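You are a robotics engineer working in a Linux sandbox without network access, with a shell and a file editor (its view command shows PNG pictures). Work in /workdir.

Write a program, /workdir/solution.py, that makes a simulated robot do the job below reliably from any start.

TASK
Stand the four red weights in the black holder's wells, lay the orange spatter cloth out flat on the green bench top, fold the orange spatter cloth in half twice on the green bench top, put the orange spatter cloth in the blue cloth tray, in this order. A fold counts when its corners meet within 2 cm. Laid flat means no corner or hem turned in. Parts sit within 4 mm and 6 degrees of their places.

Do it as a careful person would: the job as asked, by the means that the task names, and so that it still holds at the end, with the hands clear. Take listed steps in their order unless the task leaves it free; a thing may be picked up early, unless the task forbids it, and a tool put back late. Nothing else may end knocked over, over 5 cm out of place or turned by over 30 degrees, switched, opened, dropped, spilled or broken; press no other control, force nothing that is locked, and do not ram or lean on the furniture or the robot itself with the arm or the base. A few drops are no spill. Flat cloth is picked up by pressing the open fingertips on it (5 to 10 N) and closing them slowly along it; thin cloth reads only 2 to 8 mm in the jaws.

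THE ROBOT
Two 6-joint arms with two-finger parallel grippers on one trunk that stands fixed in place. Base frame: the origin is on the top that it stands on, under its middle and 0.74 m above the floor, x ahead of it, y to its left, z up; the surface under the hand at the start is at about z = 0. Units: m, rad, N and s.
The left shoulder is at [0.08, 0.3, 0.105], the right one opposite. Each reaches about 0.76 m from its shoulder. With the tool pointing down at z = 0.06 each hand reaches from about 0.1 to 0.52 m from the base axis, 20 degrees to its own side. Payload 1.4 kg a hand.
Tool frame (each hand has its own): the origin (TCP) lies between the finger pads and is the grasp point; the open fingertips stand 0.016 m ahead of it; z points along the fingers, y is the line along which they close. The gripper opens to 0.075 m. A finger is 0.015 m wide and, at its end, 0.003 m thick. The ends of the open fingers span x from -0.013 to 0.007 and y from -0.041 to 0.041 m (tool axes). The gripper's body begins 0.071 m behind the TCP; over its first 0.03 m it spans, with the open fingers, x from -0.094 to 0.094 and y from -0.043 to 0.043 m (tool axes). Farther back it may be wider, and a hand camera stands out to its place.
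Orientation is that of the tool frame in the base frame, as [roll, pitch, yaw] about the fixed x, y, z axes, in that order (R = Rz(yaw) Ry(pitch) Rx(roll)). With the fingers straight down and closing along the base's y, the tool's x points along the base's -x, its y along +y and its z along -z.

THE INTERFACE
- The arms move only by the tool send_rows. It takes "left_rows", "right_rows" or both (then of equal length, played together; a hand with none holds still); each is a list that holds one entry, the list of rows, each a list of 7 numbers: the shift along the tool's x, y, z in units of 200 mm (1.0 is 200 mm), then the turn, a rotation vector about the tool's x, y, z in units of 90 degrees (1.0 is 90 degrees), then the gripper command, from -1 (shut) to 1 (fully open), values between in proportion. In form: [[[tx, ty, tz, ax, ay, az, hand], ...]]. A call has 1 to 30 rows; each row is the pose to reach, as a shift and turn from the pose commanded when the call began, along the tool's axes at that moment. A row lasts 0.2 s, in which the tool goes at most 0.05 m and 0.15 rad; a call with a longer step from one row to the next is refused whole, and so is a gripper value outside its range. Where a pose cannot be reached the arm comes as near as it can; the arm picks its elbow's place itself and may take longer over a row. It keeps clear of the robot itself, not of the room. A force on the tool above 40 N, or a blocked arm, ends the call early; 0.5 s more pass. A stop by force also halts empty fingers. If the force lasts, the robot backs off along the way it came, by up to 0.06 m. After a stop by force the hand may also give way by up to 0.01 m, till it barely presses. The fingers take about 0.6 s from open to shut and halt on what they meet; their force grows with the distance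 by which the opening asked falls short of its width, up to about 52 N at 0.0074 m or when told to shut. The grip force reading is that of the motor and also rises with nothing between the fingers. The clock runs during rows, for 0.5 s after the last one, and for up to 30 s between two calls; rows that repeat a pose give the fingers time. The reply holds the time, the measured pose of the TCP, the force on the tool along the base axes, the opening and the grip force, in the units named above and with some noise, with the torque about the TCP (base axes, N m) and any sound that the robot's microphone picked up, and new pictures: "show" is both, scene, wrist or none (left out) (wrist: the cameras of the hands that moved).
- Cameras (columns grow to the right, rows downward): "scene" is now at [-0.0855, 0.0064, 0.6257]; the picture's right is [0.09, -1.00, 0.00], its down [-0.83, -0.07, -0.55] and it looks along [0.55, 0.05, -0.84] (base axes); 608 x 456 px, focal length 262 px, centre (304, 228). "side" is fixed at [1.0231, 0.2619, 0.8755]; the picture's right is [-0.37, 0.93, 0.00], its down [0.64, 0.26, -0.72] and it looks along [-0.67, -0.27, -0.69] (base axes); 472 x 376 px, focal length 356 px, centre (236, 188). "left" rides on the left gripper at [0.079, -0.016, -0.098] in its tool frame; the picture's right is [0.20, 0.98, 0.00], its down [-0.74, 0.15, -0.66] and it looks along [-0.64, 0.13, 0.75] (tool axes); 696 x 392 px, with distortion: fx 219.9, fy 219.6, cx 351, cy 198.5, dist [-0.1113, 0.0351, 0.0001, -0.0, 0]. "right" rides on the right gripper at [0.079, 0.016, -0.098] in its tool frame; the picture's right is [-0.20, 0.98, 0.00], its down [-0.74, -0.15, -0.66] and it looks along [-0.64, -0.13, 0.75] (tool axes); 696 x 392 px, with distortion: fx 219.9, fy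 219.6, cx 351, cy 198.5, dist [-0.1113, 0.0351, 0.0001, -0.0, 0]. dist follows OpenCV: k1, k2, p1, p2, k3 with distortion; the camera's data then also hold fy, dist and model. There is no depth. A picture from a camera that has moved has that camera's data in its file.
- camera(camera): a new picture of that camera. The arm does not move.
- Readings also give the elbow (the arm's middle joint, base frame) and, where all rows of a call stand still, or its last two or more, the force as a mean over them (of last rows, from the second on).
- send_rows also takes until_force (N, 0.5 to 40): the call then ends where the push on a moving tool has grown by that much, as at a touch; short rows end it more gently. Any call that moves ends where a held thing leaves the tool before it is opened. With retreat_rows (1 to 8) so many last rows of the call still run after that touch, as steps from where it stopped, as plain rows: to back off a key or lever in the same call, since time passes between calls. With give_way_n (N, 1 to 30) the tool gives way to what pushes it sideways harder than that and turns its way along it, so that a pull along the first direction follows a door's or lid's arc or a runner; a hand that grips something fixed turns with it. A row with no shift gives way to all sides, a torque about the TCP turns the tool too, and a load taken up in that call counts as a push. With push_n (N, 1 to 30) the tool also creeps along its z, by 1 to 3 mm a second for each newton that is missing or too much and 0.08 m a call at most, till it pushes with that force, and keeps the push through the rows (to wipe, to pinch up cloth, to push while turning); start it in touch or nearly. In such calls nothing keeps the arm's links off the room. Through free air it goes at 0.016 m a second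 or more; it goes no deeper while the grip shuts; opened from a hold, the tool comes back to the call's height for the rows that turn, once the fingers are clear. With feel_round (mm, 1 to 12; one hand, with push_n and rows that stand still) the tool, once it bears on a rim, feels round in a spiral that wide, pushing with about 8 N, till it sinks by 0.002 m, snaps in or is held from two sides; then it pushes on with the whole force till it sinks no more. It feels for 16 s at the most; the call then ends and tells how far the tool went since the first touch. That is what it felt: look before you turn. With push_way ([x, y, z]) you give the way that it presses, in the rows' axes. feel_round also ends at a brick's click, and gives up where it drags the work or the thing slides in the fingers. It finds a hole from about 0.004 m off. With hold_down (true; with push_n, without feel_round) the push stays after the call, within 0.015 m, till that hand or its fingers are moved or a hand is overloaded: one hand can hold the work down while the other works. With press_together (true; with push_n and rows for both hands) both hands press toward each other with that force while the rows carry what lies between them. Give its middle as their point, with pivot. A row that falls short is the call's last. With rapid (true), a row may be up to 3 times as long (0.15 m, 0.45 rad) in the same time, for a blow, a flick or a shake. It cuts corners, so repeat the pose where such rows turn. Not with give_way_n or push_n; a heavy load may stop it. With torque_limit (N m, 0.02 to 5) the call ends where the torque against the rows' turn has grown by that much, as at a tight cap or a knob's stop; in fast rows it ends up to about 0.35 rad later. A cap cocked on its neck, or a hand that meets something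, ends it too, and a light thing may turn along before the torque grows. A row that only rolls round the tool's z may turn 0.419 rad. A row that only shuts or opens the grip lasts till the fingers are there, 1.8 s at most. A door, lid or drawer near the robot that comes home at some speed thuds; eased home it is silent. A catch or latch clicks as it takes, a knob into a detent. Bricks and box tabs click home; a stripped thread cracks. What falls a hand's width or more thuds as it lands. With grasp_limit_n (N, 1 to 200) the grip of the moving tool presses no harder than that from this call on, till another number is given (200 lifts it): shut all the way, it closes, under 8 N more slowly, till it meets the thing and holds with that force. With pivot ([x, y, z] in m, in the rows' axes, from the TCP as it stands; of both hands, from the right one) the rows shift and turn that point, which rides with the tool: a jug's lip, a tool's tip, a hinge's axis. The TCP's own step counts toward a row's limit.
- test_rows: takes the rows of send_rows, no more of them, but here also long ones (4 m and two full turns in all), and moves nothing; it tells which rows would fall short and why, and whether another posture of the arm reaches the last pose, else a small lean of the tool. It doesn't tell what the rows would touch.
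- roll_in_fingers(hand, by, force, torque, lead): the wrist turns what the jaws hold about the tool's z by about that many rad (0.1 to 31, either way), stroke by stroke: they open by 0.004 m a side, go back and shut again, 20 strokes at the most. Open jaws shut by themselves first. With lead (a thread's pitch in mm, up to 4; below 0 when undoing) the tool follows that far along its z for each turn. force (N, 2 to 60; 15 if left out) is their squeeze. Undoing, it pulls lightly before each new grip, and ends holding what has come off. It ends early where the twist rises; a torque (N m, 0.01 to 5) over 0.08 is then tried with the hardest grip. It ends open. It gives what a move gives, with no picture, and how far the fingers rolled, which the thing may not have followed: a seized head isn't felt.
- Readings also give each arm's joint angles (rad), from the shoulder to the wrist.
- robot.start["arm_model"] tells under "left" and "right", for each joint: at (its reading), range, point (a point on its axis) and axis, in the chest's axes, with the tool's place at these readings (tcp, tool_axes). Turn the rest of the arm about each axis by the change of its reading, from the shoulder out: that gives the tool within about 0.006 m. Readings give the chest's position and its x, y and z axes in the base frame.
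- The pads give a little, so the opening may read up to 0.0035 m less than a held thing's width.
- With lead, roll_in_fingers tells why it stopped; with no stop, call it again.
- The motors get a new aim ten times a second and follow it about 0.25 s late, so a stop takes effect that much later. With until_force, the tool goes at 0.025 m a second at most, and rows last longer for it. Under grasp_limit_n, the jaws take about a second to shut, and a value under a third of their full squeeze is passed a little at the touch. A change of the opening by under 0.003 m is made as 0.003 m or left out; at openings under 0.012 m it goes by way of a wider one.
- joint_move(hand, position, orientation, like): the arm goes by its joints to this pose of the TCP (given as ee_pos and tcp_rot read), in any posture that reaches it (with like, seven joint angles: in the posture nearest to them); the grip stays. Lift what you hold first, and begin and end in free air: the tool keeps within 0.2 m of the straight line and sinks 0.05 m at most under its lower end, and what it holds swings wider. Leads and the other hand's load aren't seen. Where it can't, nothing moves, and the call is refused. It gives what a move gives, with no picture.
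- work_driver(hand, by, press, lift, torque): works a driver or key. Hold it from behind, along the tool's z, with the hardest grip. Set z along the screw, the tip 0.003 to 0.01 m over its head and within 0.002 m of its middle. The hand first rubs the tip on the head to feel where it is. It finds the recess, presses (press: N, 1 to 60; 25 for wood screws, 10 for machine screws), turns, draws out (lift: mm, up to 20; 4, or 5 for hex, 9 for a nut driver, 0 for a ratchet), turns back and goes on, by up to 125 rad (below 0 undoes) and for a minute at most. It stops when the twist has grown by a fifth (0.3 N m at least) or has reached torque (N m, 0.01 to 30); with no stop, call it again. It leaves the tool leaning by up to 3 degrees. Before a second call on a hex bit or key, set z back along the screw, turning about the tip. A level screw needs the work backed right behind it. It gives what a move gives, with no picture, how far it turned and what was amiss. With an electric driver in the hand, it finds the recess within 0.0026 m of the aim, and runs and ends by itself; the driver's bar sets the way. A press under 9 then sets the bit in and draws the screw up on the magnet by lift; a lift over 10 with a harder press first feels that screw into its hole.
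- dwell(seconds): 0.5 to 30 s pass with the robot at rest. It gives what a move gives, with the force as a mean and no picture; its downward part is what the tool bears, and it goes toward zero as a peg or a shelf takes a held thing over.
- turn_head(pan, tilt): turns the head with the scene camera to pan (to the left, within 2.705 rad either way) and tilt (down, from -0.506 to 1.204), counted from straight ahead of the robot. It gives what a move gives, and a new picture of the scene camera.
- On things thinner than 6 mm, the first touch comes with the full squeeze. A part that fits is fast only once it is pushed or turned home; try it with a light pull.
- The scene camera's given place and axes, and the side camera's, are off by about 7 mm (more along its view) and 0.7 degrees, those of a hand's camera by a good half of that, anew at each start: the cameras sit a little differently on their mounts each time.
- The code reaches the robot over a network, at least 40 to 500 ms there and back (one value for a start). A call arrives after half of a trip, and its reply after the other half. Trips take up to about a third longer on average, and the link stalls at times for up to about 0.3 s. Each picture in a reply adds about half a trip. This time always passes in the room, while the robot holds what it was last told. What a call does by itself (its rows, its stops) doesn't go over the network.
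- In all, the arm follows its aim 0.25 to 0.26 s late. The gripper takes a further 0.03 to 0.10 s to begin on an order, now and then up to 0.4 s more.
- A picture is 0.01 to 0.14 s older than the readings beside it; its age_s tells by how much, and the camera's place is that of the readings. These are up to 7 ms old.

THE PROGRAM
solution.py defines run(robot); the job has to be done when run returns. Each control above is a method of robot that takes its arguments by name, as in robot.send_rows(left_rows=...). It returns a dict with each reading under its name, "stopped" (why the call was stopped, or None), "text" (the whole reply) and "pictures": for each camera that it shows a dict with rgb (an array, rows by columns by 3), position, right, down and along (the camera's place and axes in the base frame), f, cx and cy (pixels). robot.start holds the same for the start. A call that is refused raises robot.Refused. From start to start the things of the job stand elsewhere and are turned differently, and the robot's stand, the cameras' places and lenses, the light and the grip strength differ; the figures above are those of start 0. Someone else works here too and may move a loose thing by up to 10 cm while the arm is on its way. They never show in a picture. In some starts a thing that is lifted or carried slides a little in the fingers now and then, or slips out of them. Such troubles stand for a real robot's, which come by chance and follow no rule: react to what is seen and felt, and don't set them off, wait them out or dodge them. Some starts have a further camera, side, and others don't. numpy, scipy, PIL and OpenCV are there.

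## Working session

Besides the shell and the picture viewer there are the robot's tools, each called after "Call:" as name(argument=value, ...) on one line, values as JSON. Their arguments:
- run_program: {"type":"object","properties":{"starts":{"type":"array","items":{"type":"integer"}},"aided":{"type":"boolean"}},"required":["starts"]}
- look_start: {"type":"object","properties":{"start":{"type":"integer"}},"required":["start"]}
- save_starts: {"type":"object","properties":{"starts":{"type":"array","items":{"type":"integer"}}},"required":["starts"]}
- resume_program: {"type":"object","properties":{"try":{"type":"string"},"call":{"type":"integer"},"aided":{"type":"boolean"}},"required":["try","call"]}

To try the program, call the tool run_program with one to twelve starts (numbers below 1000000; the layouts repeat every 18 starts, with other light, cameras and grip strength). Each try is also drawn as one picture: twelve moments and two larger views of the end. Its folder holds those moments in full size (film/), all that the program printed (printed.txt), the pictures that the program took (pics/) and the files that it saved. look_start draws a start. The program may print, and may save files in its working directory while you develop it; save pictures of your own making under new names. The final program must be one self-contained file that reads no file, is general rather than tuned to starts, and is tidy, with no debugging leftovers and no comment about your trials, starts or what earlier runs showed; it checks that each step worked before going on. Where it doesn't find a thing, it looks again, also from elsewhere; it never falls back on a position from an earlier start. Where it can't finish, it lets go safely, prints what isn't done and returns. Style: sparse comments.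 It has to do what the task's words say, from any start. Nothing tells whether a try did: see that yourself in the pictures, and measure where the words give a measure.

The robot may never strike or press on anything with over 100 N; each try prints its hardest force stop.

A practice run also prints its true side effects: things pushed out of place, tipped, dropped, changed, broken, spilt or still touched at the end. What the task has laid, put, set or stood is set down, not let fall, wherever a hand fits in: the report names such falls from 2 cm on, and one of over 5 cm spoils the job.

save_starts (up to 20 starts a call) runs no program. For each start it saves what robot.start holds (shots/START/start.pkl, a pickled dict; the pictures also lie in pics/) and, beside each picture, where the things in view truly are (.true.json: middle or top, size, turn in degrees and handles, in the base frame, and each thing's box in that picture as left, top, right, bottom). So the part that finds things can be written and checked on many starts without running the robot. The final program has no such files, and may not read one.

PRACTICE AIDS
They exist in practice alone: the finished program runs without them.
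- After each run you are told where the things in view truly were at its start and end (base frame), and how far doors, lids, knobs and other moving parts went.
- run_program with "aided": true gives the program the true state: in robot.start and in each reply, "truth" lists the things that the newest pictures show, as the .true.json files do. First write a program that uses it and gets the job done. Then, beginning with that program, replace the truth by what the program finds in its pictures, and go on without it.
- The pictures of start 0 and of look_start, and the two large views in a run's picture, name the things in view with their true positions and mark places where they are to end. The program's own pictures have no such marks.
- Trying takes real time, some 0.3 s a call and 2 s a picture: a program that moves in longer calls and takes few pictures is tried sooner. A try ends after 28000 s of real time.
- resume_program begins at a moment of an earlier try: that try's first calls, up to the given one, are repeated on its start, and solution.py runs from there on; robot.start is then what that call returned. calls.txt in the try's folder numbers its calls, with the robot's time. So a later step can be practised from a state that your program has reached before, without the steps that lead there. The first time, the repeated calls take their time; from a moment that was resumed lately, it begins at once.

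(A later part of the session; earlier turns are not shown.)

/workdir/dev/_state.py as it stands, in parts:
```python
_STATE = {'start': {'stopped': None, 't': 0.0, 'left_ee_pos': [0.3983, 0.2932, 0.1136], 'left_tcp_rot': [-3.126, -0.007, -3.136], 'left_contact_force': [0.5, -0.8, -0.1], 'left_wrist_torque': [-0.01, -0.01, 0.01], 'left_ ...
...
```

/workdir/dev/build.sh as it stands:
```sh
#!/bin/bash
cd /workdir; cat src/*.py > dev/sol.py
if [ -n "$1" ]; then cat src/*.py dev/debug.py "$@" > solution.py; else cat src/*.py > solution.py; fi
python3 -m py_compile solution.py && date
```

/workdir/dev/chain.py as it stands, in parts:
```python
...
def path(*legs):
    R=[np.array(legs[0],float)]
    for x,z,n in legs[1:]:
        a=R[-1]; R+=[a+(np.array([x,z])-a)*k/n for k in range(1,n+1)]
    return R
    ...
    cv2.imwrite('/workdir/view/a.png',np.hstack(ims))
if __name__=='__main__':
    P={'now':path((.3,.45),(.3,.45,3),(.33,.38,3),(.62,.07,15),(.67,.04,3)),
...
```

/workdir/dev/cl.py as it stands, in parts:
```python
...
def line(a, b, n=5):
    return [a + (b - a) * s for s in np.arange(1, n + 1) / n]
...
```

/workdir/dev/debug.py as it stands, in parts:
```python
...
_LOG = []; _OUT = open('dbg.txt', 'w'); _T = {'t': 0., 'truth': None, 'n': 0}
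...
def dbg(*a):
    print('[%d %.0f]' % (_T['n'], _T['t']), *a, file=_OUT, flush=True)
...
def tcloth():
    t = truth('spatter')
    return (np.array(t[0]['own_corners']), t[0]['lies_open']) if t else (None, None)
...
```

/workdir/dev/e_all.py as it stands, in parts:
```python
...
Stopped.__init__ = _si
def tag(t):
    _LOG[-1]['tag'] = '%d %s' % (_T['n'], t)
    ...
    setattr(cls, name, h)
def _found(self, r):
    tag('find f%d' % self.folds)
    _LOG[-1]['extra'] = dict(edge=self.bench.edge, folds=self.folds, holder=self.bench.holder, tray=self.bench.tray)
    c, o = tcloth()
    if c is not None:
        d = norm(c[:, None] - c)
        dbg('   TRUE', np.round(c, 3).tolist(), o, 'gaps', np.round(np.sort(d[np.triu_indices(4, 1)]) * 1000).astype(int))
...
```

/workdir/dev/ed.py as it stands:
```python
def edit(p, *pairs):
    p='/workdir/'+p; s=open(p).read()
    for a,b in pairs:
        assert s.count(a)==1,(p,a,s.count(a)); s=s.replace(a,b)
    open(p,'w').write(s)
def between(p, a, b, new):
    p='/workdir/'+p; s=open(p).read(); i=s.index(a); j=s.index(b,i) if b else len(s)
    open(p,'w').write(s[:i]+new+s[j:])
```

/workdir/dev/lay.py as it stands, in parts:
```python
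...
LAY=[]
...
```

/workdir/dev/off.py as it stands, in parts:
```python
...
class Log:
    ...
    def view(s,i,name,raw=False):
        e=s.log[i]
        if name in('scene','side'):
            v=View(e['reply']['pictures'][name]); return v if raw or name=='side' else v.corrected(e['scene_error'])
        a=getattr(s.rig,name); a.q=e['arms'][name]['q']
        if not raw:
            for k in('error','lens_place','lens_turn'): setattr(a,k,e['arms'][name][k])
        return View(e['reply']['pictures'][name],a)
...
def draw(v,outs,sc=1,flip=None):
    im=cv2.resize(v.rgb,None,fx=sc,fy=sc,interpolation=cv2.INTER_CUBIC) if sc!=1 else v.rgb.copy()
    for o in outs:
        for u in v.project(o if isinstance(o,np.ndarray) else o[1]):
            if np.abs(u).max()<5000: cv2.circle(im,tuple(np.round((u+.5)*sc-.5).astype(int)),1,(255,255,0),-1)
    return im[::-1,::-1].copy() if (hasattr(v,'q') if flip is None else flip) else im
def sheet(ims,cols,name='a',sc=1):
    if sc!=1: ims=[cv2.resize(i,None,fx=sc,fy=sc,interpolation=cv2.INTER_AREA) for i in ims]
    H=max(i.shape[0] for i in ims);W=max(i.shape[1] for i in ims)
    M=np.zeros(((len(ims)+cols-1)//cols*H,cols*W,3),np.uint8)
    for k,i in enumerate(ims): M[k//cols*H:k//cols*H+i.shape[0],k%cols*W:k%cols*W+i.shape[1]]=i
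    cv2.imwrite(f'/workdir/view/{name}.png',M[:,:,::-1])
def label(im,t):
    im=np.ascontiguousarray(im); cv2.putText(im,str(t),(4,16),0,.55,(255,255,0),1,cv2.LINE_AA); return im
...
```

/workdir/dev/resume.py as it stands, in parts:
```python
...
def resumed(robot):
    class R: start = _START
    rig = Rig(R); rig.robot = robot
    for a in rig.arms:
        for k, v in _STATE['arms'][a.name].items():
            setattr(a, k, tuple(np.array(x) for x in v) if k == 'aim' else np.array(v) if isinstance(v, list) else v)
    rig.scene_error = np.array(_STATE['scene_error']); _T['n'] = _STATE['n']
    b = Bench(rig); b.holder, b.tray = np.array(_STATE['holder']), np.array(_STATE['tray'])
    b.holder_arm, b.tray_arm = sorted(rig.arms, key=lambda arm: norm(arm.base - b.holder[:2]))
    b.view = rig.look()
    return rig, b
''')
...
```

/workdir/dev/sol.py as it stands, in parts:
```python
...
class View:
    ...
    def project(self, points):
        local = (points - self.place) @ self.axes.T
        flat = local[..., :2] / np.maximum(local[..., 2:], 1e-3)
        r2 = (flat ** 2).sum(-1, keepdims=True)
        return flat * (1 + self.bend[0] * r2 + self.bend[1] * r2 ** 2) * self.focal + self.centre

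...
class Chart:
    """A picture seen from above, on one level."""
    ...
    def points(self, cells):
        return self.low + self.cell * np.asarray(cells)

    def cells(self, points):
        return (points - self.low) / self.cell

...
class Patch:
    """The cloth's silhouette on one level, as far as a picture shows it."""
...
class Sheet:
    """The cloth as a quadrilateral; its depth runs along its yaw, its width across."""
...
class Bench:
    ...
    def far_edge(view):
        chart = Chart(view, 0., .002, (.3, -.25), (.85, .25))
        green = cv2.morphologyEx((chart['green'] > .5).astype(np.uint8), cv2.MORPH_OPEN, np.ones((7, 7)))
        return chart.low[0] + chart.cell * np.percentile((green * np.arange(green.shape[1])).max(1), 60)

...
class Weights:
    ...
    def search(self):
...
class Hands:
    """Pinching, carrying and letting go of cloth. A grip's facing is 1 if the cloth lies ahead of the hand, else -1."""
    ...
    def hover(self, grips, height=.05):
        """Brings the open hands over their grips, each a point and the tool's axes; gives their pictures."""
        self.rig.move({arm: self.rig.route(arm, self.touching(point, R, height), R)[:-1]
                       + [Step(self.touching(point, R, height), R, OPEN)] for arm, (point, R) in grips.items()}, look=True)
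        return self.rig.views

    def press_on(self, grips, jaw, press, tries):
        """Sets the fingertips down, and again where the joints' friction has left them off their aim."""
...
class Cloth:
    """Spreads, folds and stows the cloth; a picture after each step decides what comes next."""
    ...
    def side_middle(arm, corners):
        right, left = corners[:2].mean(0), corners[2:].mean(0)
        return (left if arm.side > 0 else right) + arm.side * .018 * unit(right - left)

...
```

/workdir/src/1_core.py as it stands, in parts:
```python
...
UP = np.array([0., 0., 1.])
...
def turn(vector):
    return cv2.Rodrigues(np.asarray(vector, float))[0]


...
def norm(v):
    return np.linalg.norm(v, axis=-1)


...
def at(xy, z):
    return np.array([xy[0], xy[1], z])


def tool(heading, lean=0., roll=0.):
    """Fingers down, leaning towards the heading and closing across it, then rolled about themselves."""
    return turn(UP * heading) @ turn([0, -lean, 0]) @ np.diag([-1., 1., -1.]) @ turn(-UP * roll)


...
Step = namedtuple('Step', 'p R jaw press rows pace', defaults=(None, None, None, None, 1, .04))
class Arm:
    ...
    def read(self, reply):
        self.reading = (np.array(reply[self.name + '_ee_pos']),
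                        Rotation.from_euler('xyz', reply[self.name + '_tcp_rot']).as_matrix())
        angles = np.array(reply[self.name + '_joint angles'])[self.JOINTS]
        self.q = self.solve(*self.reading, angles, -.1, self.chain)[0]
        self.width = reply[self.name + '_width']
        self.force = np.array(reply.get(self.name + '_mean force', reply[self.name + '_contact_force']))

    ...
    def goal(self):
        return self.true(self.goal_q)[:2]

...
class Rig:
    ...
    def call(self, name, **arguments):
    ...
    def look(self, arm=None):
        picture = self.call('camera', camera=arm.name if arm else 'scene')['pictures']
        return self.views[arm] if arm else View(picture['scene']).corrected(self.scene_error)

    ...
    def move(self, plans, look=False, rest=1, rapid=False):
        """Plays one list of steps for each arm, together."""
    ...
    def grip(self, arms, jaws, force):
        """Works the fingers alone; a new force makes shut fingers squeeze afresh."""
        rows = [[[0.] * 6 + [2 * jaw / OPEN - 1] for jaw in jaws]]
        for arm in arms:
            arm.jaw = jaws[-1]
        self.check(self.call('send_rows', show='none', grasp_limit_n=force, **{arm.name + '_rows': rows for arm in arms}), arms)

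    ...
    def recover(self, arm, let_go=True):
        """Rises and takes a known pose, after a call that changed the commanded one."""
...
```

View /workdir/view/a.png

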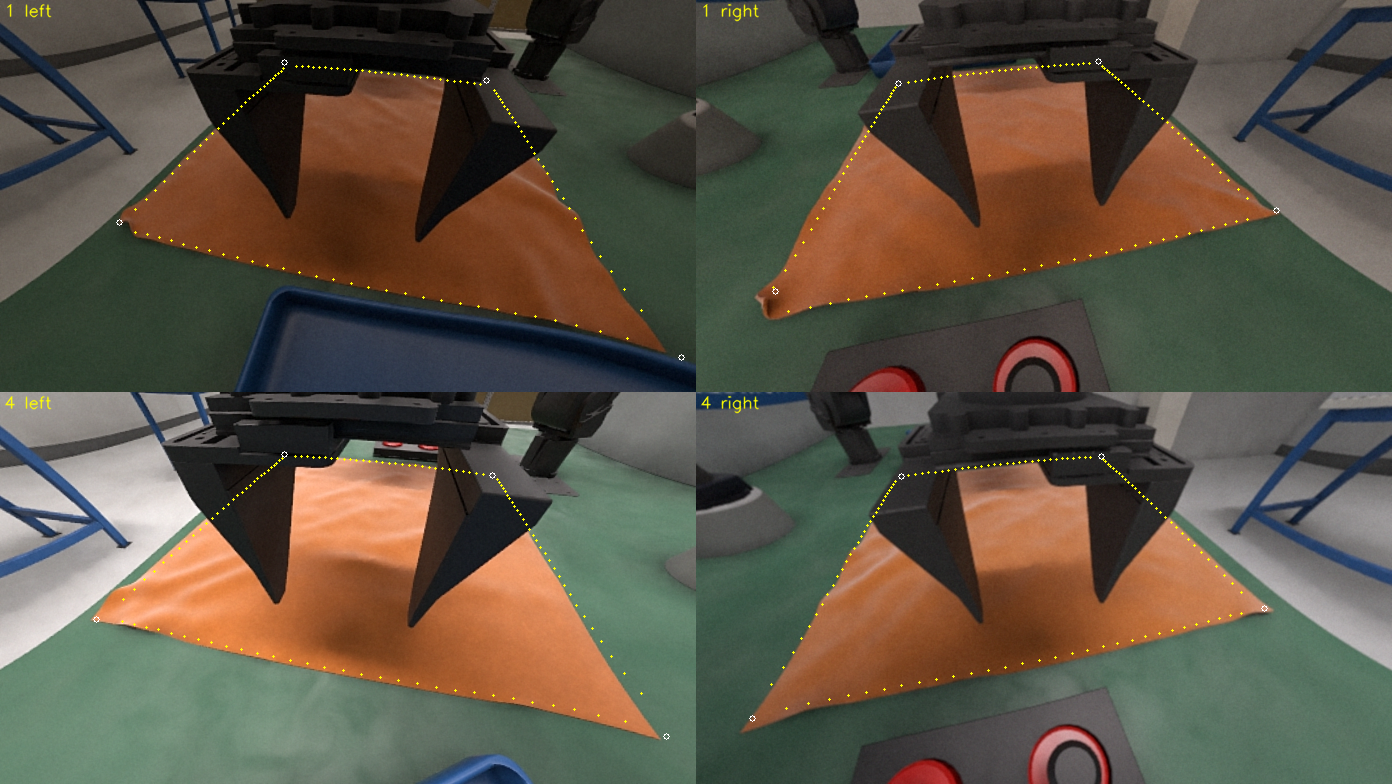

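```bash
cd /workdir && python3 - <<'E'
import sys; sys.path.insert(0,'dev')
from ed import *
edit('dev/resume.py',("    b.view = rig.look()\n","    b.view = rig.look(); b.edge = _STATE['extra'].get('edge') or b.far_edge(b.view)\n    for a in rig.arms: a.obstacles = b.obstacles\n"))
E
cat > dev/e_p1.py <<'E'
@guarded
def run(robot):
    rig, b = resumed(robot); h = Hands(rig)
    def corners():
        rig.call('camera', camera='scene'); c = tcloth()[0]
        return c[np.argsort(np.arctan2(*(c[:, :2] - c[:, :2].mean(0)).T[::-1]))]
    first = True
    for jaw, press, tilt in [(.04, 10, t) for t in (0, 2, -2, 4, -4, 7, -7)] + [(.028, 10, t) for t in (0, 3, -3)] + [(.04, 5, 0), (.04, 18, 0), (.04, 18, 3), (.04, 18, -3), (.06, 10, 0), (.06, 10, 3), (.06, 10, -3)]:
        c = corners(); grips = {}
        for arm in rig.arms:
            grips[arm] = Cloth.side_middle(arm, c[:, :2]), turn([0, np.radians(tilt), 0]) @ tool(-arm.side * np.pi / 2)
        if first: h.hover(grips); first = False
        try:
            h.press_on(grips, jaw, press, 1)
            rig.move({a: [Step(rows=2)] for a in rig.arms}, look=True); tag('down %d' % tilt)
            r0 = _LOG[-1]['reply']
            c0 = corners(); p0 = {a: a.pose for a in rig.arms}
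            rig.grip(grips, [0., 0.], 40.)
            c1 = corners(); tag('shut')
            s = ''
            for arm, k in ((rig.left, [3, 2]), (rig.right, [0, 1])):
                d = (c1 - c0)[k, 0] * 1000; p, R = arm.pose
                s += ' | %s drag %5.1f %5.1f off %5.1f hand dx %4.1f w %.1f tilt %.1f>%.1f z %.1f>%.1f F %.0f Ty %.2f' % (arm.name[0], *d, d.mean(), 1000 * (p - p0[arm][0])[0], arm.width * 1000, -np.degrees(p0[arm][1][0, 2]), -np.degrees(R[0, 2]), 1000 * p0[arm][0][2], 1000 * p[2], r0[arm.name + '_contact_force'][2], r0[arm.name + '_wrist_torque'][1])
            dbg('EXP jaw %.3f press %d tilt %d' % (jaw, press, tilt), s)
            rig.move({a: [Step(jaw=jaw + .02, rows=8), Step(press=0.), Step(a.goal[0] + .03 * UP, pace=.012)] for a in rig.arms})
        except Stopped as e:
            dbg('EXP failed', e)
            for a in rig.arms: rig.recover(a)
E
python3 dev/resume.py 032_start4 145 dev/e_p1.py
```

```text
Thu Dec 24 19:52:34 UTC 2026
```

Call:
resume_program(try="032_start4", call=145, aided=true)

```text
start 4: the program ran to its end; ended at 379 s after 6 calls; force stops 0; side effects: spatter cloth is still touched; picture: runs/034_start4/film.png
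truly, at the start (base frame, m): red cloth weight middle [0.549, -0.44, 0.023], turned 17.0 degrees; red cloth weight middle [0.456, -0.284, 0.023], turned -47.0 degrees; red cloth weight middle [0.447, -0.485, 0.023], turned 80.0 degrees; red cloth weight middle [0.358, -0.237, 0.023], turned -52.0 degrees; orange spatter cloth middle [0.274, 0.051, 0.023], its own corners [[0.292, -0.084, 0.001], [0.354, 0.044, 0.005], [0.164, 0.094, 0.001], [0.285, -0.023, 0.044]], 18% lying open; green bench top top [0.235, 0.0, 0.0], turned 90.0 degrees; cloth tray top [0.325, 0.366, 0.004], turned 119.0 degrees; blue cloth tray middle [0.325, 0.366, 0.015], turned 119.0 degrees
truly, at the end (base frame, m): red cloth weight middle [0.346, -0.396, 0.028], turned 15.0 degrees; red cloth weight middle [0.272, -0.396, 0.028], turned -68.0 degrees; red cloth weight middle [0.345, -0.323, 0.028], turned 101.0 degrees; red cloth weight middle [0.272, -0.322, 0.028], turned -69.0 degrees; orange spatter cloth middle [0.369, -0.057, 0.001], its own corners [[0.163, -0.266, 0.001], [0.569, -0.266, 0.003], [0.581, 0.147, 0.001], [0.175, 0.15, 0.001]], 97% lying open; green bench top top [0.235, 0.0, 0.0], turned 90.0 degrees; cloth tray top [0.325, 0.366, 0.004], turned 119.0 degrees; blue cloth tray middle [0.325, 0.366, 0.015], turned 119.0 degrees
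Traceback (most recent call last):
  File "solution.py", line 1610, in g
    f(robot)
    ~^^^^^^^
  File "solution.py", line 1663, in run
    rig.move({a: [Step(rows=2)] for a in rig.arms}, look=True); tag('down %d' % tilt)
                                                                ^^^
NameError: name 'tag' is not defined
```

```bash
cd /workdir && python3 - <<'E'
s=open('dev/e_all.py').read()
a=s.index('def tag(t)'); b=s.index('def _found')
open('dev/debug.py','a').write(s[a:b]); open('dev/e_all.py','w').write(s[:a]+s[b:])
E
python3 dev/resume.py 032_start4 145 dev/e_p1.py
```

```text
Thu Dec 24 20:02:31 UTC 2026
```

Call:
resume_program(try="032_start4", call=145, aided=true)

```text
start 4: the program ran to its end; ended at 632 s after 122 calls; force stops 0; side effects: none; picture: runs/035_start4/film.png
truly, at the start (base frame, m): red cloth weight middle [0.549, -0.44, 0.023], turned 17.0 degrees; red cloth weight middle [0.456, -0.284, 0.023], turned -47.0 degrees; red cloth weight middle [0.447, -0.485, 0.023], turned 80.0 degrees; red cloth weight middle [0.358, -0.237, 0.023], turned -52.0 degrees; orange spatter cloth middle [0.274, 0.051, 0.023], its own corners [[0.292, -0.084, 0.001], [0.354, 0.044, 0.005], [0.164, 0.094, 0.001], [0.285, -0.023, 0.044]], 18% lying open; green bench top top [0.235, 0.0, 0.0], turned 90.0 degrees; cloth tray top [0.325, 0.366, 0.004], turned 119.0 degrees; blue cloth tray middle [0.325, 0.366, 0.015], turned 119.0 degrees
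truly, at the end (base frame, m): red cloth weight middle [0.346, -0.396, 0.028], turned 15.0 degrees; red cloth weight middle [0.272, -0.396, 0.028], turned -68.0 degrees; red cloth weight middle [0.345, -0.323, 0.028], turned 101.0 degrees; red cloth weight middle [0.272, -0.322, 0.028], turned -69.0 degrees; orange spatter cloth middle [0.418, -0.059, 0.004], its own corners [[0.254, -0.257, 0.002], [0.576, -0.267, 0.004], [0.587, 0.141, 0.001], [0.274, 0.15, 0.001]], 76% lying open; green bench top top [0.235, 0.0, 0.0], turned 90.0 degrees; cloth tray top [0.325, 0.366, 0.004], turned 119.0 degrees; blue cloth tray middle [0.325, 0.366, 0.015], turned 119.0 degrees
```

```bash
cd /workdir; grep -v "^ " runs/035_start4/dbg.txt | cut -c1-260
```

```text
[154 382] EXP jaw 0.040 press 10 tilt 0  | l drag  17.0 -11.0 off   3.0 hand dx -0.8 w 2.3 tilt 0.7>0.9 z 16.6>16.6 F 15 Ty -0.04 | r drag  14.0 -11.0 off   1.5 hand dx -0.5 w 2.3 tilt 0.5>0.6 z 18.6>18.2 F 17 Ty 0.19
[161 392] EXP jaw 0.040 press 10 tilt 2  | l drag  17.0   3.0 off  10.0 hand dx  3.0 w 2.3 tilt 2.2>1.6 z 17.3>16.9 F 16 Ty -0.26 | r drag  10.0 -13.0 off  -1.5 hand dx  6.8 w 2.2 tilt 2.5>0.9 z 19.4>18.6 F 18 Ty -0.24
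[168 407] EXP jaw 0.040 press 10 tilt -2  | l drag  13.0  -6.0 off   3.5 hand dx -0.7 w 2.3 tilt -0.3>-0.3 z 16.8>16.6 F 17 Ty 0.32 | r drag  11.0  -8.0 off   1.5 hand dx -2.0 w 2.3 tilt -0.6>-0.3 z 18.8>18.2 F 18 Ty 0.54
[175 416] EXP jaw 0.040 press 10 tilt 4  | l drag  17.0   2.0 off   9.5 hand dx  1.8 w 1.9 tilt 3.7>3.1 z 18.1>18.3 F 16 Ty -0.30 | r drag   8.0  -4.0 off   2.0 hand dx  5.6 w 5.0 tilt 3.8>2.4 z 20.1>20.9 F 17 Ty -0.24
[182 431] EXP jaw 0.040 press 10 tilt -4  | l drag  14.0   0.0 off   7.0 hand dx -2.1 w 2.2 tilt -2.8>-2.6 z 17.6>16.8 F 15 Ty 0.34 | r drag  -7.0   0.0 off  -3.5 hand dx -3.6 w 2.3 tilt -2.6>-2.1 z 19.1>18.2 F 19 Ty 0.54
[189 442] EXP jaw 0.040 press 10 tilt 7  | l drag  -6.0  -9.0 off  -7.5 hand dx  2.9 w 2.2 tilt 5.8>5.2 z 19.0>17.5 F 14 Ty -0.29 | r drag   9.0  -7.0 off   1.0 hand dx  4.8 w 3.0 tilt 6.0>5.0 z 20.9>19.4 F 16 Ty -0.23
[196 458] EXP jaw 0.040 press 10 tilt -7  | l drag   5.0   0.0 off   2.5 hand dx  0.3 w 2.2 tilt -5.4>-5.6 z 18.4>16.8 F 19 Ty 0.38 | r drag  14.0   3.0 off   8.5 hand dx -3.7 w 2.5 tilt -5.7>-5.1 z 19.8>18.0 F 20 Ty 0.53
[203 468] EXP jaw 0.028 press 10 tilt 0  | l drag  14.0 -22.0 off  -4.0 hand dx  0.2 w 2.4 tilt 0.1>0.1 z 17.0>16.9 F 15 Ty 0.15 | r drag   3.0  13.0 off   8.0 hand dx -3.4 w 2.6 tilt 0.2>0.9 z 19.1>18.8 F 17 Ty 0.32
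[210 482] EXP jaw 0.028 press 10 tilt 3  | l drag   0.0  -1.0 off  -0.5 hand dx  3.3 w 2.4 tilt 3.0>2.3 z 17.3>17.0 F 14 Ty -0.21 | r drag   4.0   4.0 off   4.0 hand dx  1.9 w 2.4 tilt 3.0>2.5 z 19.6>19.0 F 17 Ty -0.09
[217 492] EXP jaw 0.028 press 10 tilt -3  | l drag   0.0   0.0 off   0.0 hand dx -1.2 w 0.0 tilt -0.5>-0.5 z 17.1>16.7 F 16 Ty 0.25 | r drag  -1.0   0.0 off  -0.5 hand dx -0.0 w 1.8 tilt -0.9>-1.0 z 18.9>18.5 F 19 Ty 0.49
[224 505] EXP jaw 0.040 press 5 tilt 0  | l drag   9.0  -1.0 off   4.0 hand dx -0.6 w 2.5 tilt 0.2>0.5 z 17.4>17.2 F 11 Ty 0.16 | r drag  20.0   1.0 off  10.5 hand dx  0.2 w 2.3 tilt 0.1>0.0 z 19.6>19.5 F 14 Ty 0.26
[231 539] EXP jaw 0.040 press 18 tilt 0  | l drag  11.0   2.0 off   6.5 hand dx -1.4 w 2.6 tilt 0.8>1.1 z 15.9>16.0 F 22 Ty 0.07 | r drag  -3.0  -6.0 off  -4.5 hand dx -0.4 w 2.8 tilt 0.9>1.0 z 17.3>16.9 F 24 Ty 0.00
[238 549] EXP jaw 0.040 press 18 tilt 3  | l drag   6.0   0.0 off   3.0 hand dx  7.3 w 2.2 tilt 3.3>1.6 z 16.9>16.2 F 22 Ty -0.59 | r drag   6.0   0.0 off   3.0 hand dx 10.1 w 2.2 tilt 3.5>1.3 z 18.0>17.8 F 23 Ty -0.42
[245 564] EXP jaw 0.040 press 18 tilt -3  | l drag   2.0  -2.0 off   0.0 hand dx -3.2 w 2.4 tilt -0.1>0.5 z 15.7>16.3 F 24 Ty 0.49 | r drag  -4.0   2.0 off  -1.0 hand dx -2.8 w 2.3 tilt 0.1>0.5 z 16.6>16.4 F 26 Ty 0.66
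[252 586] EXP jaw 0.060 press 10 tilt 0  | l drag  19.0   3.0 off  11.0 hand dx -0.1 w 10.4 tilt 0.5>0.6 z 16.9>16.7 F 15 Ty 0.30 | r drag  18.0 -13.0 off   2.5 hand dx -2.6 w 3.4 tilt 0.6>0.8 z 18.9>19.0 F 18 Ty 0.19
[259 597] EXP jaw 0.060 press 10 tilt 3  | l drag  13.0   1.0 off   7.0 hand dx  7.6 w 2.4 tilt 3.4>1.7 z 18.4>19.1 F 17 Ty -0.49 | r drag  13.0   0.0 off   6.5 hand dx 10.0 w 3.2 tilt 3.7>1.2 z 20.7>19.2 F 18 Ty -0.39
[266 618] EXP jaw 0.060 press 10 tilt -3  | l drag  17.0 -15.0 off   1.0 hand dx -7.9 w 3.8 tilt -0.6>1.0 z 18.3>17.3 F 18 Ty 0.54 | r drag  23.0   2.0 off  12.5 hand dx -1.7 w 2.6 tilt -0.5>-0.4 z 19.5>18.6 F 19 Ty 0.76
[267 632] real 801
```

```bash
cd /workdir/dev && cat > t_sc.py <<'E'
from off import *
from lay import LAY
for d in sorted(glob.glob('/workdir/runs/03[12]_start*')):
    L=Log(d); s=int(d.split('start')[-1]); done=[]
    tr=[t for t in L.start['truth'] if t['name']=='cloth tray'][0]
    ex=[e['extra'] for e in L.log if 'extra' in e]
    if not ex: continue
    print(d[-11:],'tray',np.round(1000*(ex[0]['tray'][:2]-tr['top'][:2]),1),'holder',np.round(1000*(ex[0]['holder'][:2]-LAY[s%18]['holder'][:2]),1),'edge',round(1000*(ex[0]['edge']-LAY[s%18]['far']),1), 'arm t',[np.round(1000*L.log[-1]['arms'][a]['error'][6:9],1) for a in('left','right')])
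    for i,e in enumerate(L.log):
        if not e.get('tag','').split(' ',1)[-1].startswith('find'): continue
        T=[t for t in e['reply'].get('truth',[]) if 'spatter' in t['name']]
        if not T or T[0]['lies_open']<.93: continue
        c=np.array(T[0]['own_corners']); c=c[np.argsort(np.arctan2(*(c[:, :2] - c[:, :2].mean(0)).T[::-1]))]
        if any(norm(c-o).max()<.004 for o in done): continue
        done.append(c)
        v=L.view(i,'scene'); S=Sheet(v,Patch(v))
        print('    ',e['n'],T[0]['lies_open'],'dx',np.round(1000*(S.corners-c[:,:2])[:,0]),'dy',np.round(1000*(S.corners-c[:,:2])[:,1]),'z',np.round(1000*c[:,2]),'flaw %.0f'%(1000*S.flaw))
E
python3 t_sc.py
```

```text
/031_start1 tray [ 0.4 -0.7] holder [-0.5 -1.2] edge -5.0 arm t [array([ 1.8,  2.4, -1.5]), array([ 1.3, -3. ,  2.2])]
     159 0.95 dx [-60.  -2.  -4.  -8.] dy [-16.  -0.  -1.   0.] z [ 1.  6.  1. 15.] flaw 54
031_start11 tray [-0.3 -1.2] holder [-0.7 -1.4] edge -5.0 arm t [array([-0.8, -1.8,  4.9]), array([ 1.3, -7.7,  4. ])]
031_start16 tray [-0.1 -0.6] holder [-0.9 -1.1] edge -3.0 arm t [array([2.3, 7.4, 3.1]), array([ 0.4, -3.1,  2.1])]
/031_start2 tray [1.6 1.5] holder [-0.4 -1.5] edge -3.0 arm t [array([1.1, 9. , 0.1]), array([ 0.9, -4. ,  1.8])]
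/031_start4 tray [-0.2 -1. ] holder [-0.9 -1. ] edge -7.0 arm t [array([0.5, 1.5, 0.1]), array([ 1.3, -5.1,  4.5])]
/031_start6 tray [ 0.8 -0.1] holder [-0.8 -0.4] edge -5.0 arm t [array([ 2.4, 11.3, -0.1]), array([-3.4,  1.7,  4.9])]
/032_start0 tray [0.1 0.5] holder [-1.  -0.8] edge -3.0 arm t [array([1.9, 3.8, 1.9]), array([ 2. , -3.9,  4.2])]
     106 0.95 dx [  4.  -0.  -3. -60.] dy [-4.  1.  2. 81.] z [3. 1. 0. 1.] flaw 53
     126 0.98 dx [-4. -7. -4. -2.] dy [-3. -1.  2. -0.] z [3. 1. 1. 1.] flaw 12
/032_start1 tray [ 0.2 -0.9] holder [-0.5 -1.1] edge -5.0 arm t [array([ 2. ,  0.4, -2.5]), array([ 1.2, -3.4,  2.3])]
     259 0.98 dx [-17.  -6.   3.  -0.] dy [-11.   0.   3.  -2.] z [14.  8.  6.  1.] flaw 16
032_start17 tray [ 0.5 -0.4] holder [-0.5 -0.9] edge -7.0 arm t [array([4.5, 3.7, 0.7]), array([ 0.8, -3.5,  4.3])]
     246 0.96 dx [-4. -5.  3. -6.] dy [-0.  2. 11. -5.] z [5. 1. 1. 4.] flaw 10
/032_start2 tray [1.4 1.6] holder [-0.2 -1.4] edge -3.0 arm t [array([ 1.2,  9.2, -0.4]), array([ 1.2, -3.5,  1.1])]
/032_start3 tray [-0.9 -0.9] holder [-0.5 -1.2] edge -3.0 arm t [array([ 0.4, -0.5,  1. ]), array([ 1.1, -5.5,  4.8])]
/032_start4 tray [-0.2 -1.1] holder [-0.7 -1. ] edge -7.0 arm t [array([1.4, 2.1, 0.8]), array([ 1.6, -5. ,  4.7])]
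     105 0.97 dx [-3. -5. -7. -6.] dy [ 1.  2. -3. -2.] z [1. 3. 1. 1.] flaw 11
     109 0.98 dx [-3. -6. -5. -5.] dy [ 1.  2. -2. -2.] z [1. 3. 1. 1.] flaw 11
/032_start5 tray [-0.1 -0.9] holder [-0.6 -1.5] edge -7.0 arm t [array([2.6, 2.1, 1.6]), array([ 3.3, -8.4,  4.8])]
/032_start6 tray [ 1.1 -0.2] holder [-0.7 -0.5] edge -3.0 arm t [array([ 4.8, 11.5, -0.3]), array([-2.6,  1.4,  4.7])]
     203 0.95 dx [-16.  12.  -5. -14.] dy [-18.   4.   2.   1.] z [ 1. 20.  1.  1.] flaw 17
     213 0.95 dx [-17.  13.  -4. -13.] dy [-17.   6.   2.   2.] z [ 1. 21.  1.  1.] flaw 16
     244 0.97 dx [-16.  -1.  -6. -11.] dy [-16.  -4.   1.   1.] z [1. 5. 1. 1.] flaw 14
/032_start7 tray [1.4 0.3] holder [-0.1 -1.3] edge -3.0 arm t [array([5.2, 6.6, 3.1]), array([ 0.5, -4.4,  1.5])]
     103 0.97 dx [-6. 11. -2. -9.] dy [-1.  4. -3. -3.] z [ 3.  2.  9. 12.] flaw 33
     122 0.98 dx [-5. -2. -4. -6.] dy [ 0. -1.  3. -2.] z [ 4. 10.  4.  8.] flaw 23
     287 0.97 dx [  2.  -4.  -3. -10.] dy [-15.  -3.  -0.  -1.] z [1. 8. 1. 5.] flaw 17
     307 0.98 dx [-7. -3. -4. -9.] dy [-14.   0.   2.  -2.] z [1. 6. 4. 6.] flaw 21
     322 0.95 dx [ -8. -13.  -3.  -9.] dy [-11.   5.   4.   0.] z [ 1. 17. -1.  6.] flaw 22
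/032_start8 tray [-0.3  0.4] holder [-0.7 -0.7] edge -1.0 arm t [array([8.4, 5.1, 1.5]), array([ 0.6, -3. ,  3.3])]
     234 0.97 dx [-6. -4. -6. -3.] dy [ 1. -3.  0. -1.] z [1. 7. 1. 1.] flaw 16
     248 0.96 dx [-9. -5. -5. -4.] dy [ 3. -2.  2. -1.] z [ 1. 12.  1.  1.] flaw 167
     388 0.96 dx [-5. -2.  2. -3.] dy [ -5.  -4. -11.   3.] z [1. 1. 1. 1.] flaw 16
     412 0.98 dx [ -5.  -3.  -4. -27.] dy [ -5.  -1.   2. -10.] z [7. 3. 1. 8.] flaw 15
/032_start9 tray [-0.7 -0.3] holder [-0.8 -0.9] edge -9.0 arm t [array([-0.9,  6.8,  0.4]), array([ 0.6, -3. ,  4.2])]
     215 0.98 dx [-4. -7. -8. -3.] dy [ 0. -1. -2. -0.] z [3. 4. 5. 1.] flaw 9
     219 0.97 dx [-2. -5. -8. -1.] dy [ 1. -0. -1. -1.] z [3. 4. 4. 1.] flaw 7
```

```bash
cd /workdir/dev && cat > t_prof.py <<'E'
from off import *
ims=[]
for s,n in ((4,109),(0,126),(9,219),(8,234)):
    L=Log('/workdir/runs/032_start%d'%s); i=[i for i,e in enumerate(L.log) if e['n']==n][0]
    c=np.array([t for t in L.log[i]['reply']['truth'] if 'spatter' in t['name']][0]['own_corners']); c=c[np.argsort(np.arctan2(*(c[:, :2] - c[:, :2].mean(0)).T[::-1]))]
    v=L.view(i,'scene'); S=Sheet(v,Patch(v))
    for k in range(4):
        u=v.project(c[k]); o=np.round(u).astype(int)-14; K=10
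        im=cv2.resize(v.rgb[o[1]:o[1]+29,o[0]:o[0]+29],None,fx=K,fy=K,interpolation=cv2.INTER_NEAREST)
        f=lambda p:tuple(np.round((v.project(p)-o+.5)*K).astype(int))
        for j in(1,-1):
            cv2.line(im,f(c[k]),f(c[(k+j)%4]),(255,255,255),1); cv2.line(im,f(at(S.corners[k],.002)),f(at(S.corners[(k+j)%4],.002)),(255,255,0),1)
        ims.append(label(im,'%d c%d z%.0f'%(s,k,c[k,2]*1000)))
sheet(ims,4)
E
python3 t_prof.py
```

```text
(no output)
```

View /workdir/view/a.png

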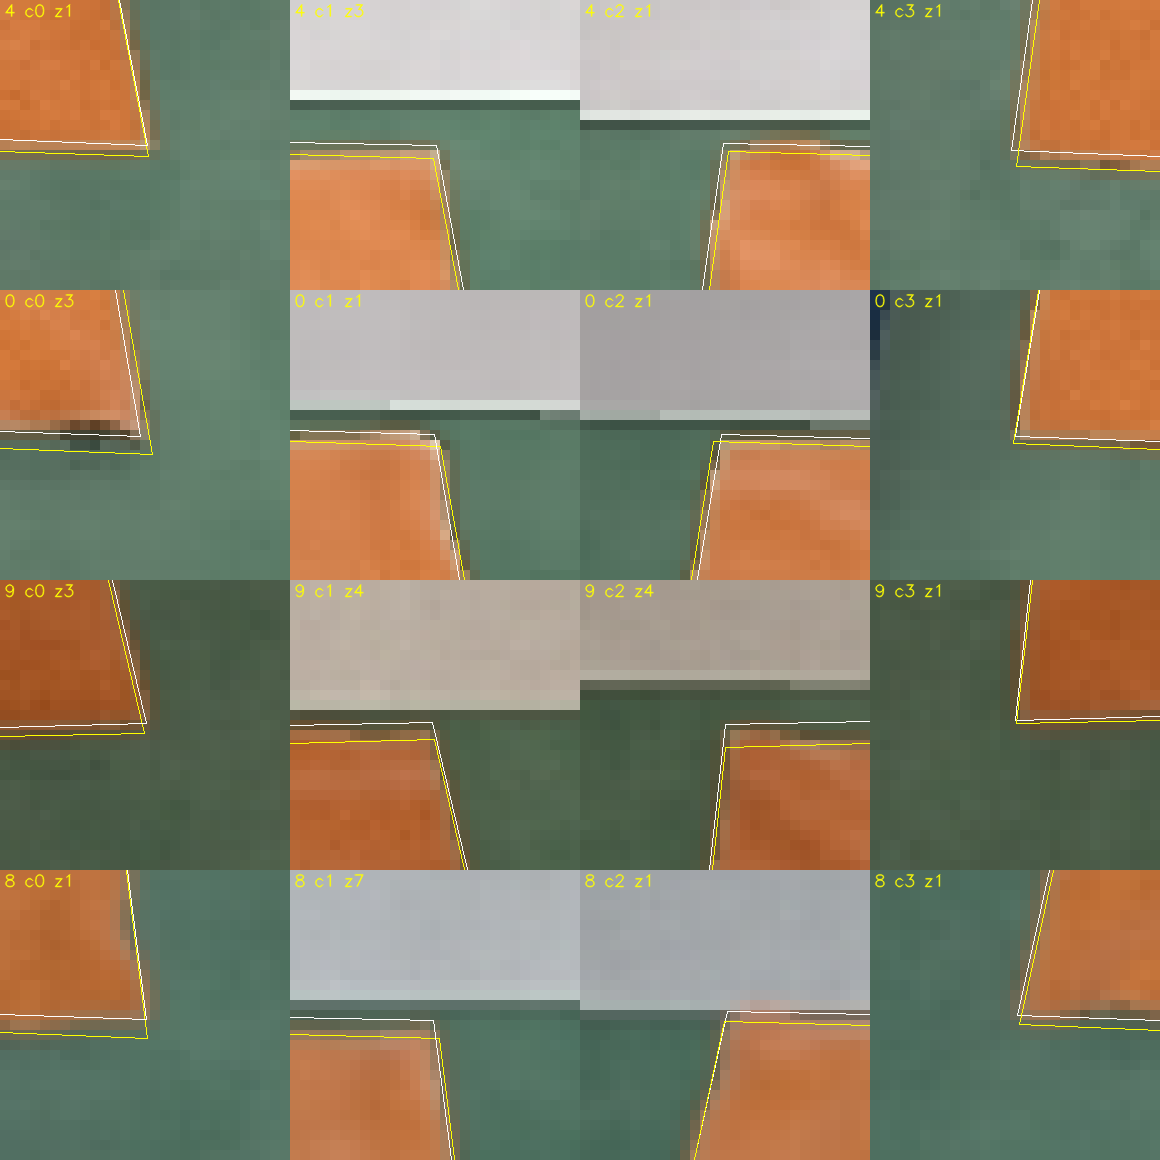

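```bash
cd /workdir/dev && cat > t_f2.py <<'E'
from off import *
ims=[]
for d,ns in (('032_start4',(159,160)),('032_start1',(274,275,276)),('030_start16',None),('029_start16',None)):
    L=Log('/workdir/runs/'+d)
    print(d,[(e['n'],e.get('tag'),list(e['reply']['pictures'])) for e in L.log if e['reply'].get('pictures') and (not ns or e['n'] in ns)])
    for i,e in enumerate(L.log):
        if ns and e['n'] not in ns: continue
        for cam in e['reply'].get('pictures',{}):
            if cam in('left','right'): ims.append(label(draw(L.view(i,cam),[]),'%s %d %s'%(d,e['n'],cam)))
sheet(ims[:6],2)
E
python3 t_f2.py
```

```text
032_start4 [(159, '159 find f1', ['scene']), (160, None, ['left'])]
032_start1 [(274, '274 find f1', ['scene']), (275, None, ['left'])]
030_start16 [(207, None, ['scene']), (208, 'packet', ['scene']), (209, None, ['scene']), (210, 'hover', ['left']), (213, 'shut', ['left']), (216, 'entry', ['left']), (217, 'entry', ['side']), (218, 'entry', ['scene']), (220, 'over', ['side']), (221, 'in', ['left']), (222, 'in', ['side']), (225, 'opened', ['left']), (226, 'up', ['left']), (228, 'tray', ['scene']), (229, 'tray', ['side'])]
029_start16 [(181, None, ['scene']), (182, 'strip', ['scene']), (189, 'shut', ['right']), (190, 'pinched', ['right', 'left']), (191, 'lift', ['right', 'left']), (192, 'lift', ['side']), (193, 'hang', ['right', 'left']), (194, 'hang', ['side']), (196, 'turned', ['side']), (197, 'turned', ['scene']), (199, 'beyond', ['side']), (200, 'laid', ['right', 'left']), (201, 'laid', ['side']), (202, 'put', ['right', 'left']), (205, 'fold2', ['scene']), (206, 'fold2', ['side'])]
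```

View /workdir/view/a.png

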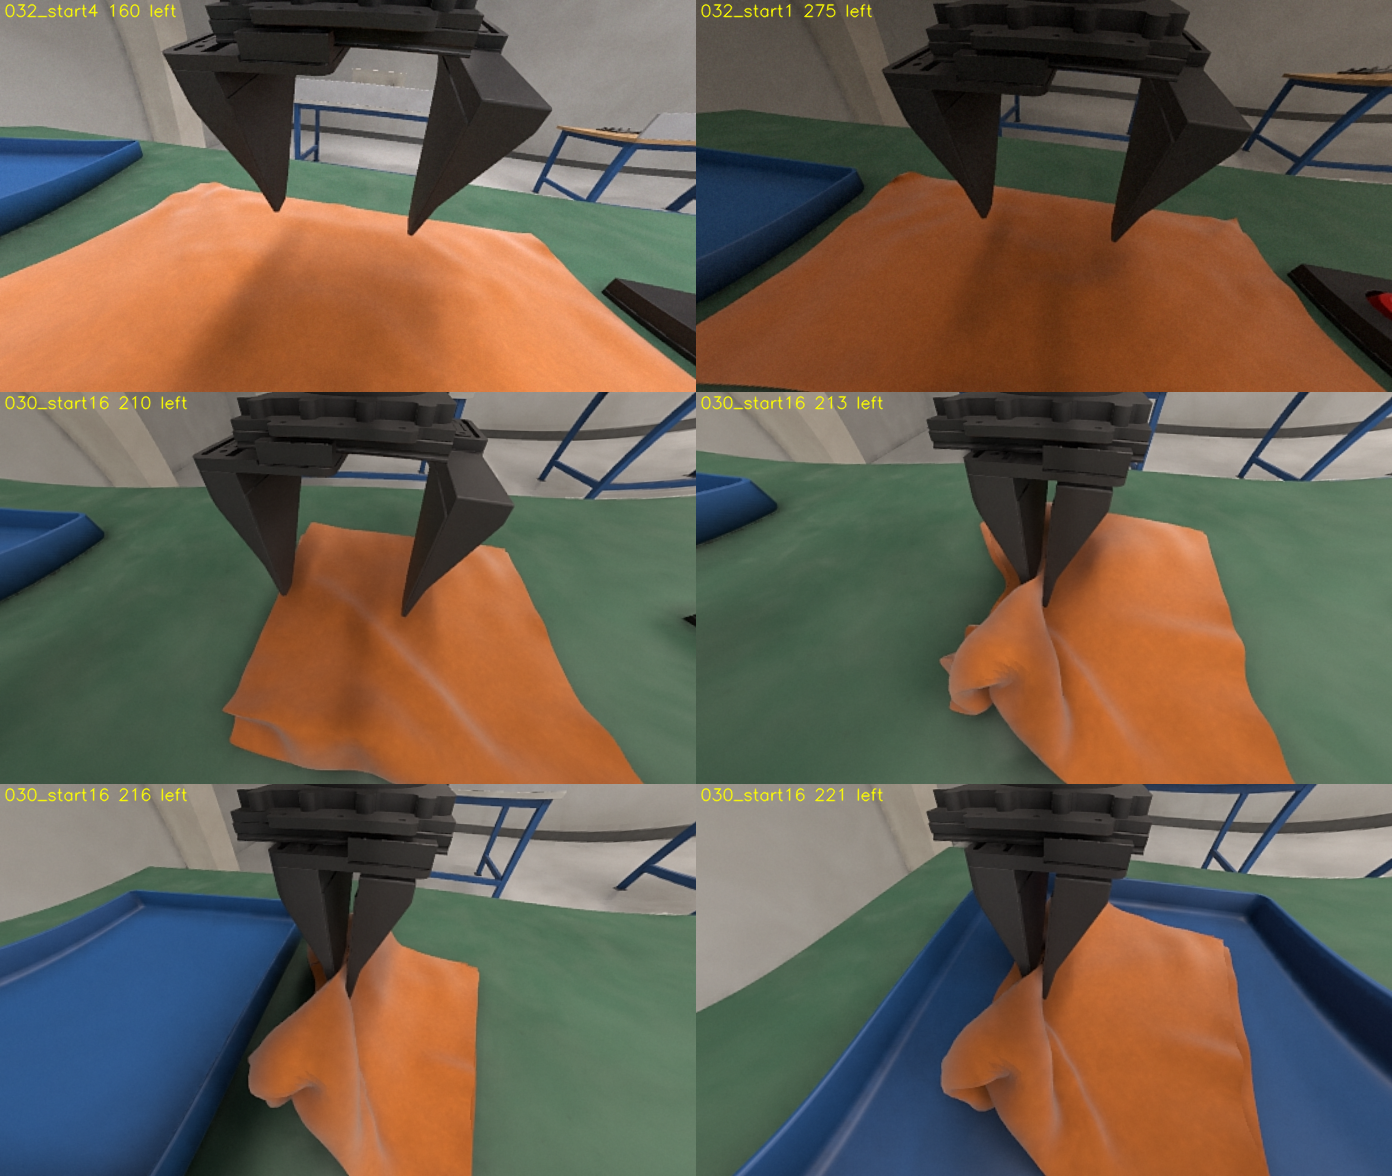

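```bash
cd /workdir/dev && cat > t_nc.py <<'E'
from off import *
def rect(L,i,lo=(.10,-.3),hi=(.62,.3),cell=.002,dy=0):
    v=L.view(i,'scene'); c=Chart(v,.002,cell,(lo[0],lo[1]+dy),(hi[0],hi[1]+dy))
    im=cv2.remap(v.rgb,c.pixels,None,cv2.INTER_CUBIC); im=np.clip(im*(125/np.median(im[...,1])),0,255).astype(np.uint8)
    im=np.ascontiguousarray(im.transpose(1,0,2)[::-1,::-1])
    T=[t for t in L.log[i]['reply'].get('truth',[]) if 'spatter' in t['name']]
    for p in (T[0]['own_corners'] if T else []):
        q=c.cells(np.array(p[:2])); u=(int(im.shape[1]-1-q[1]),int(im.shape[0]-1-q[0])); cv2.circle(im,u,2,(255,255,255),-1); cv2.putText(im,'%d'%(p[2]*1000),(u[0]+4,u[1]-4),0,.4,(255,255,255))
    return im
if __name__=='__main__':
    ims=[]
    for d in sorted(sum((glob.glob('/workdir/runs/'+a) for a in sys.argv[1:]),[]),key=lambda d:int(d.split('start')[-1])):
        L=Log(d); F=[i for i,e in enumerate(L.log) if 'find' in e.get('tag','')]; txt=open(d+'/dbg.txt').read()
        for a,b in zip(F,F[1:]):
            import re
            if re.search(r'\[%d \d+\] > draw_back'%L.log[a]['n'],txt):
                dy=Patch(L.view(b,'scene')).points[:,1].mean()
                ims+=[label(rect(L,k,dy=dy,cell=.0025),'%s %d'%(d.split('start')[-1],L.log[k]['n'])) for k in (a,b)]
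    print(len(ims)); sheet(ims[:48],8)
E
python3 t_nc.py '032_start[0-7]'
```

```text
48
```

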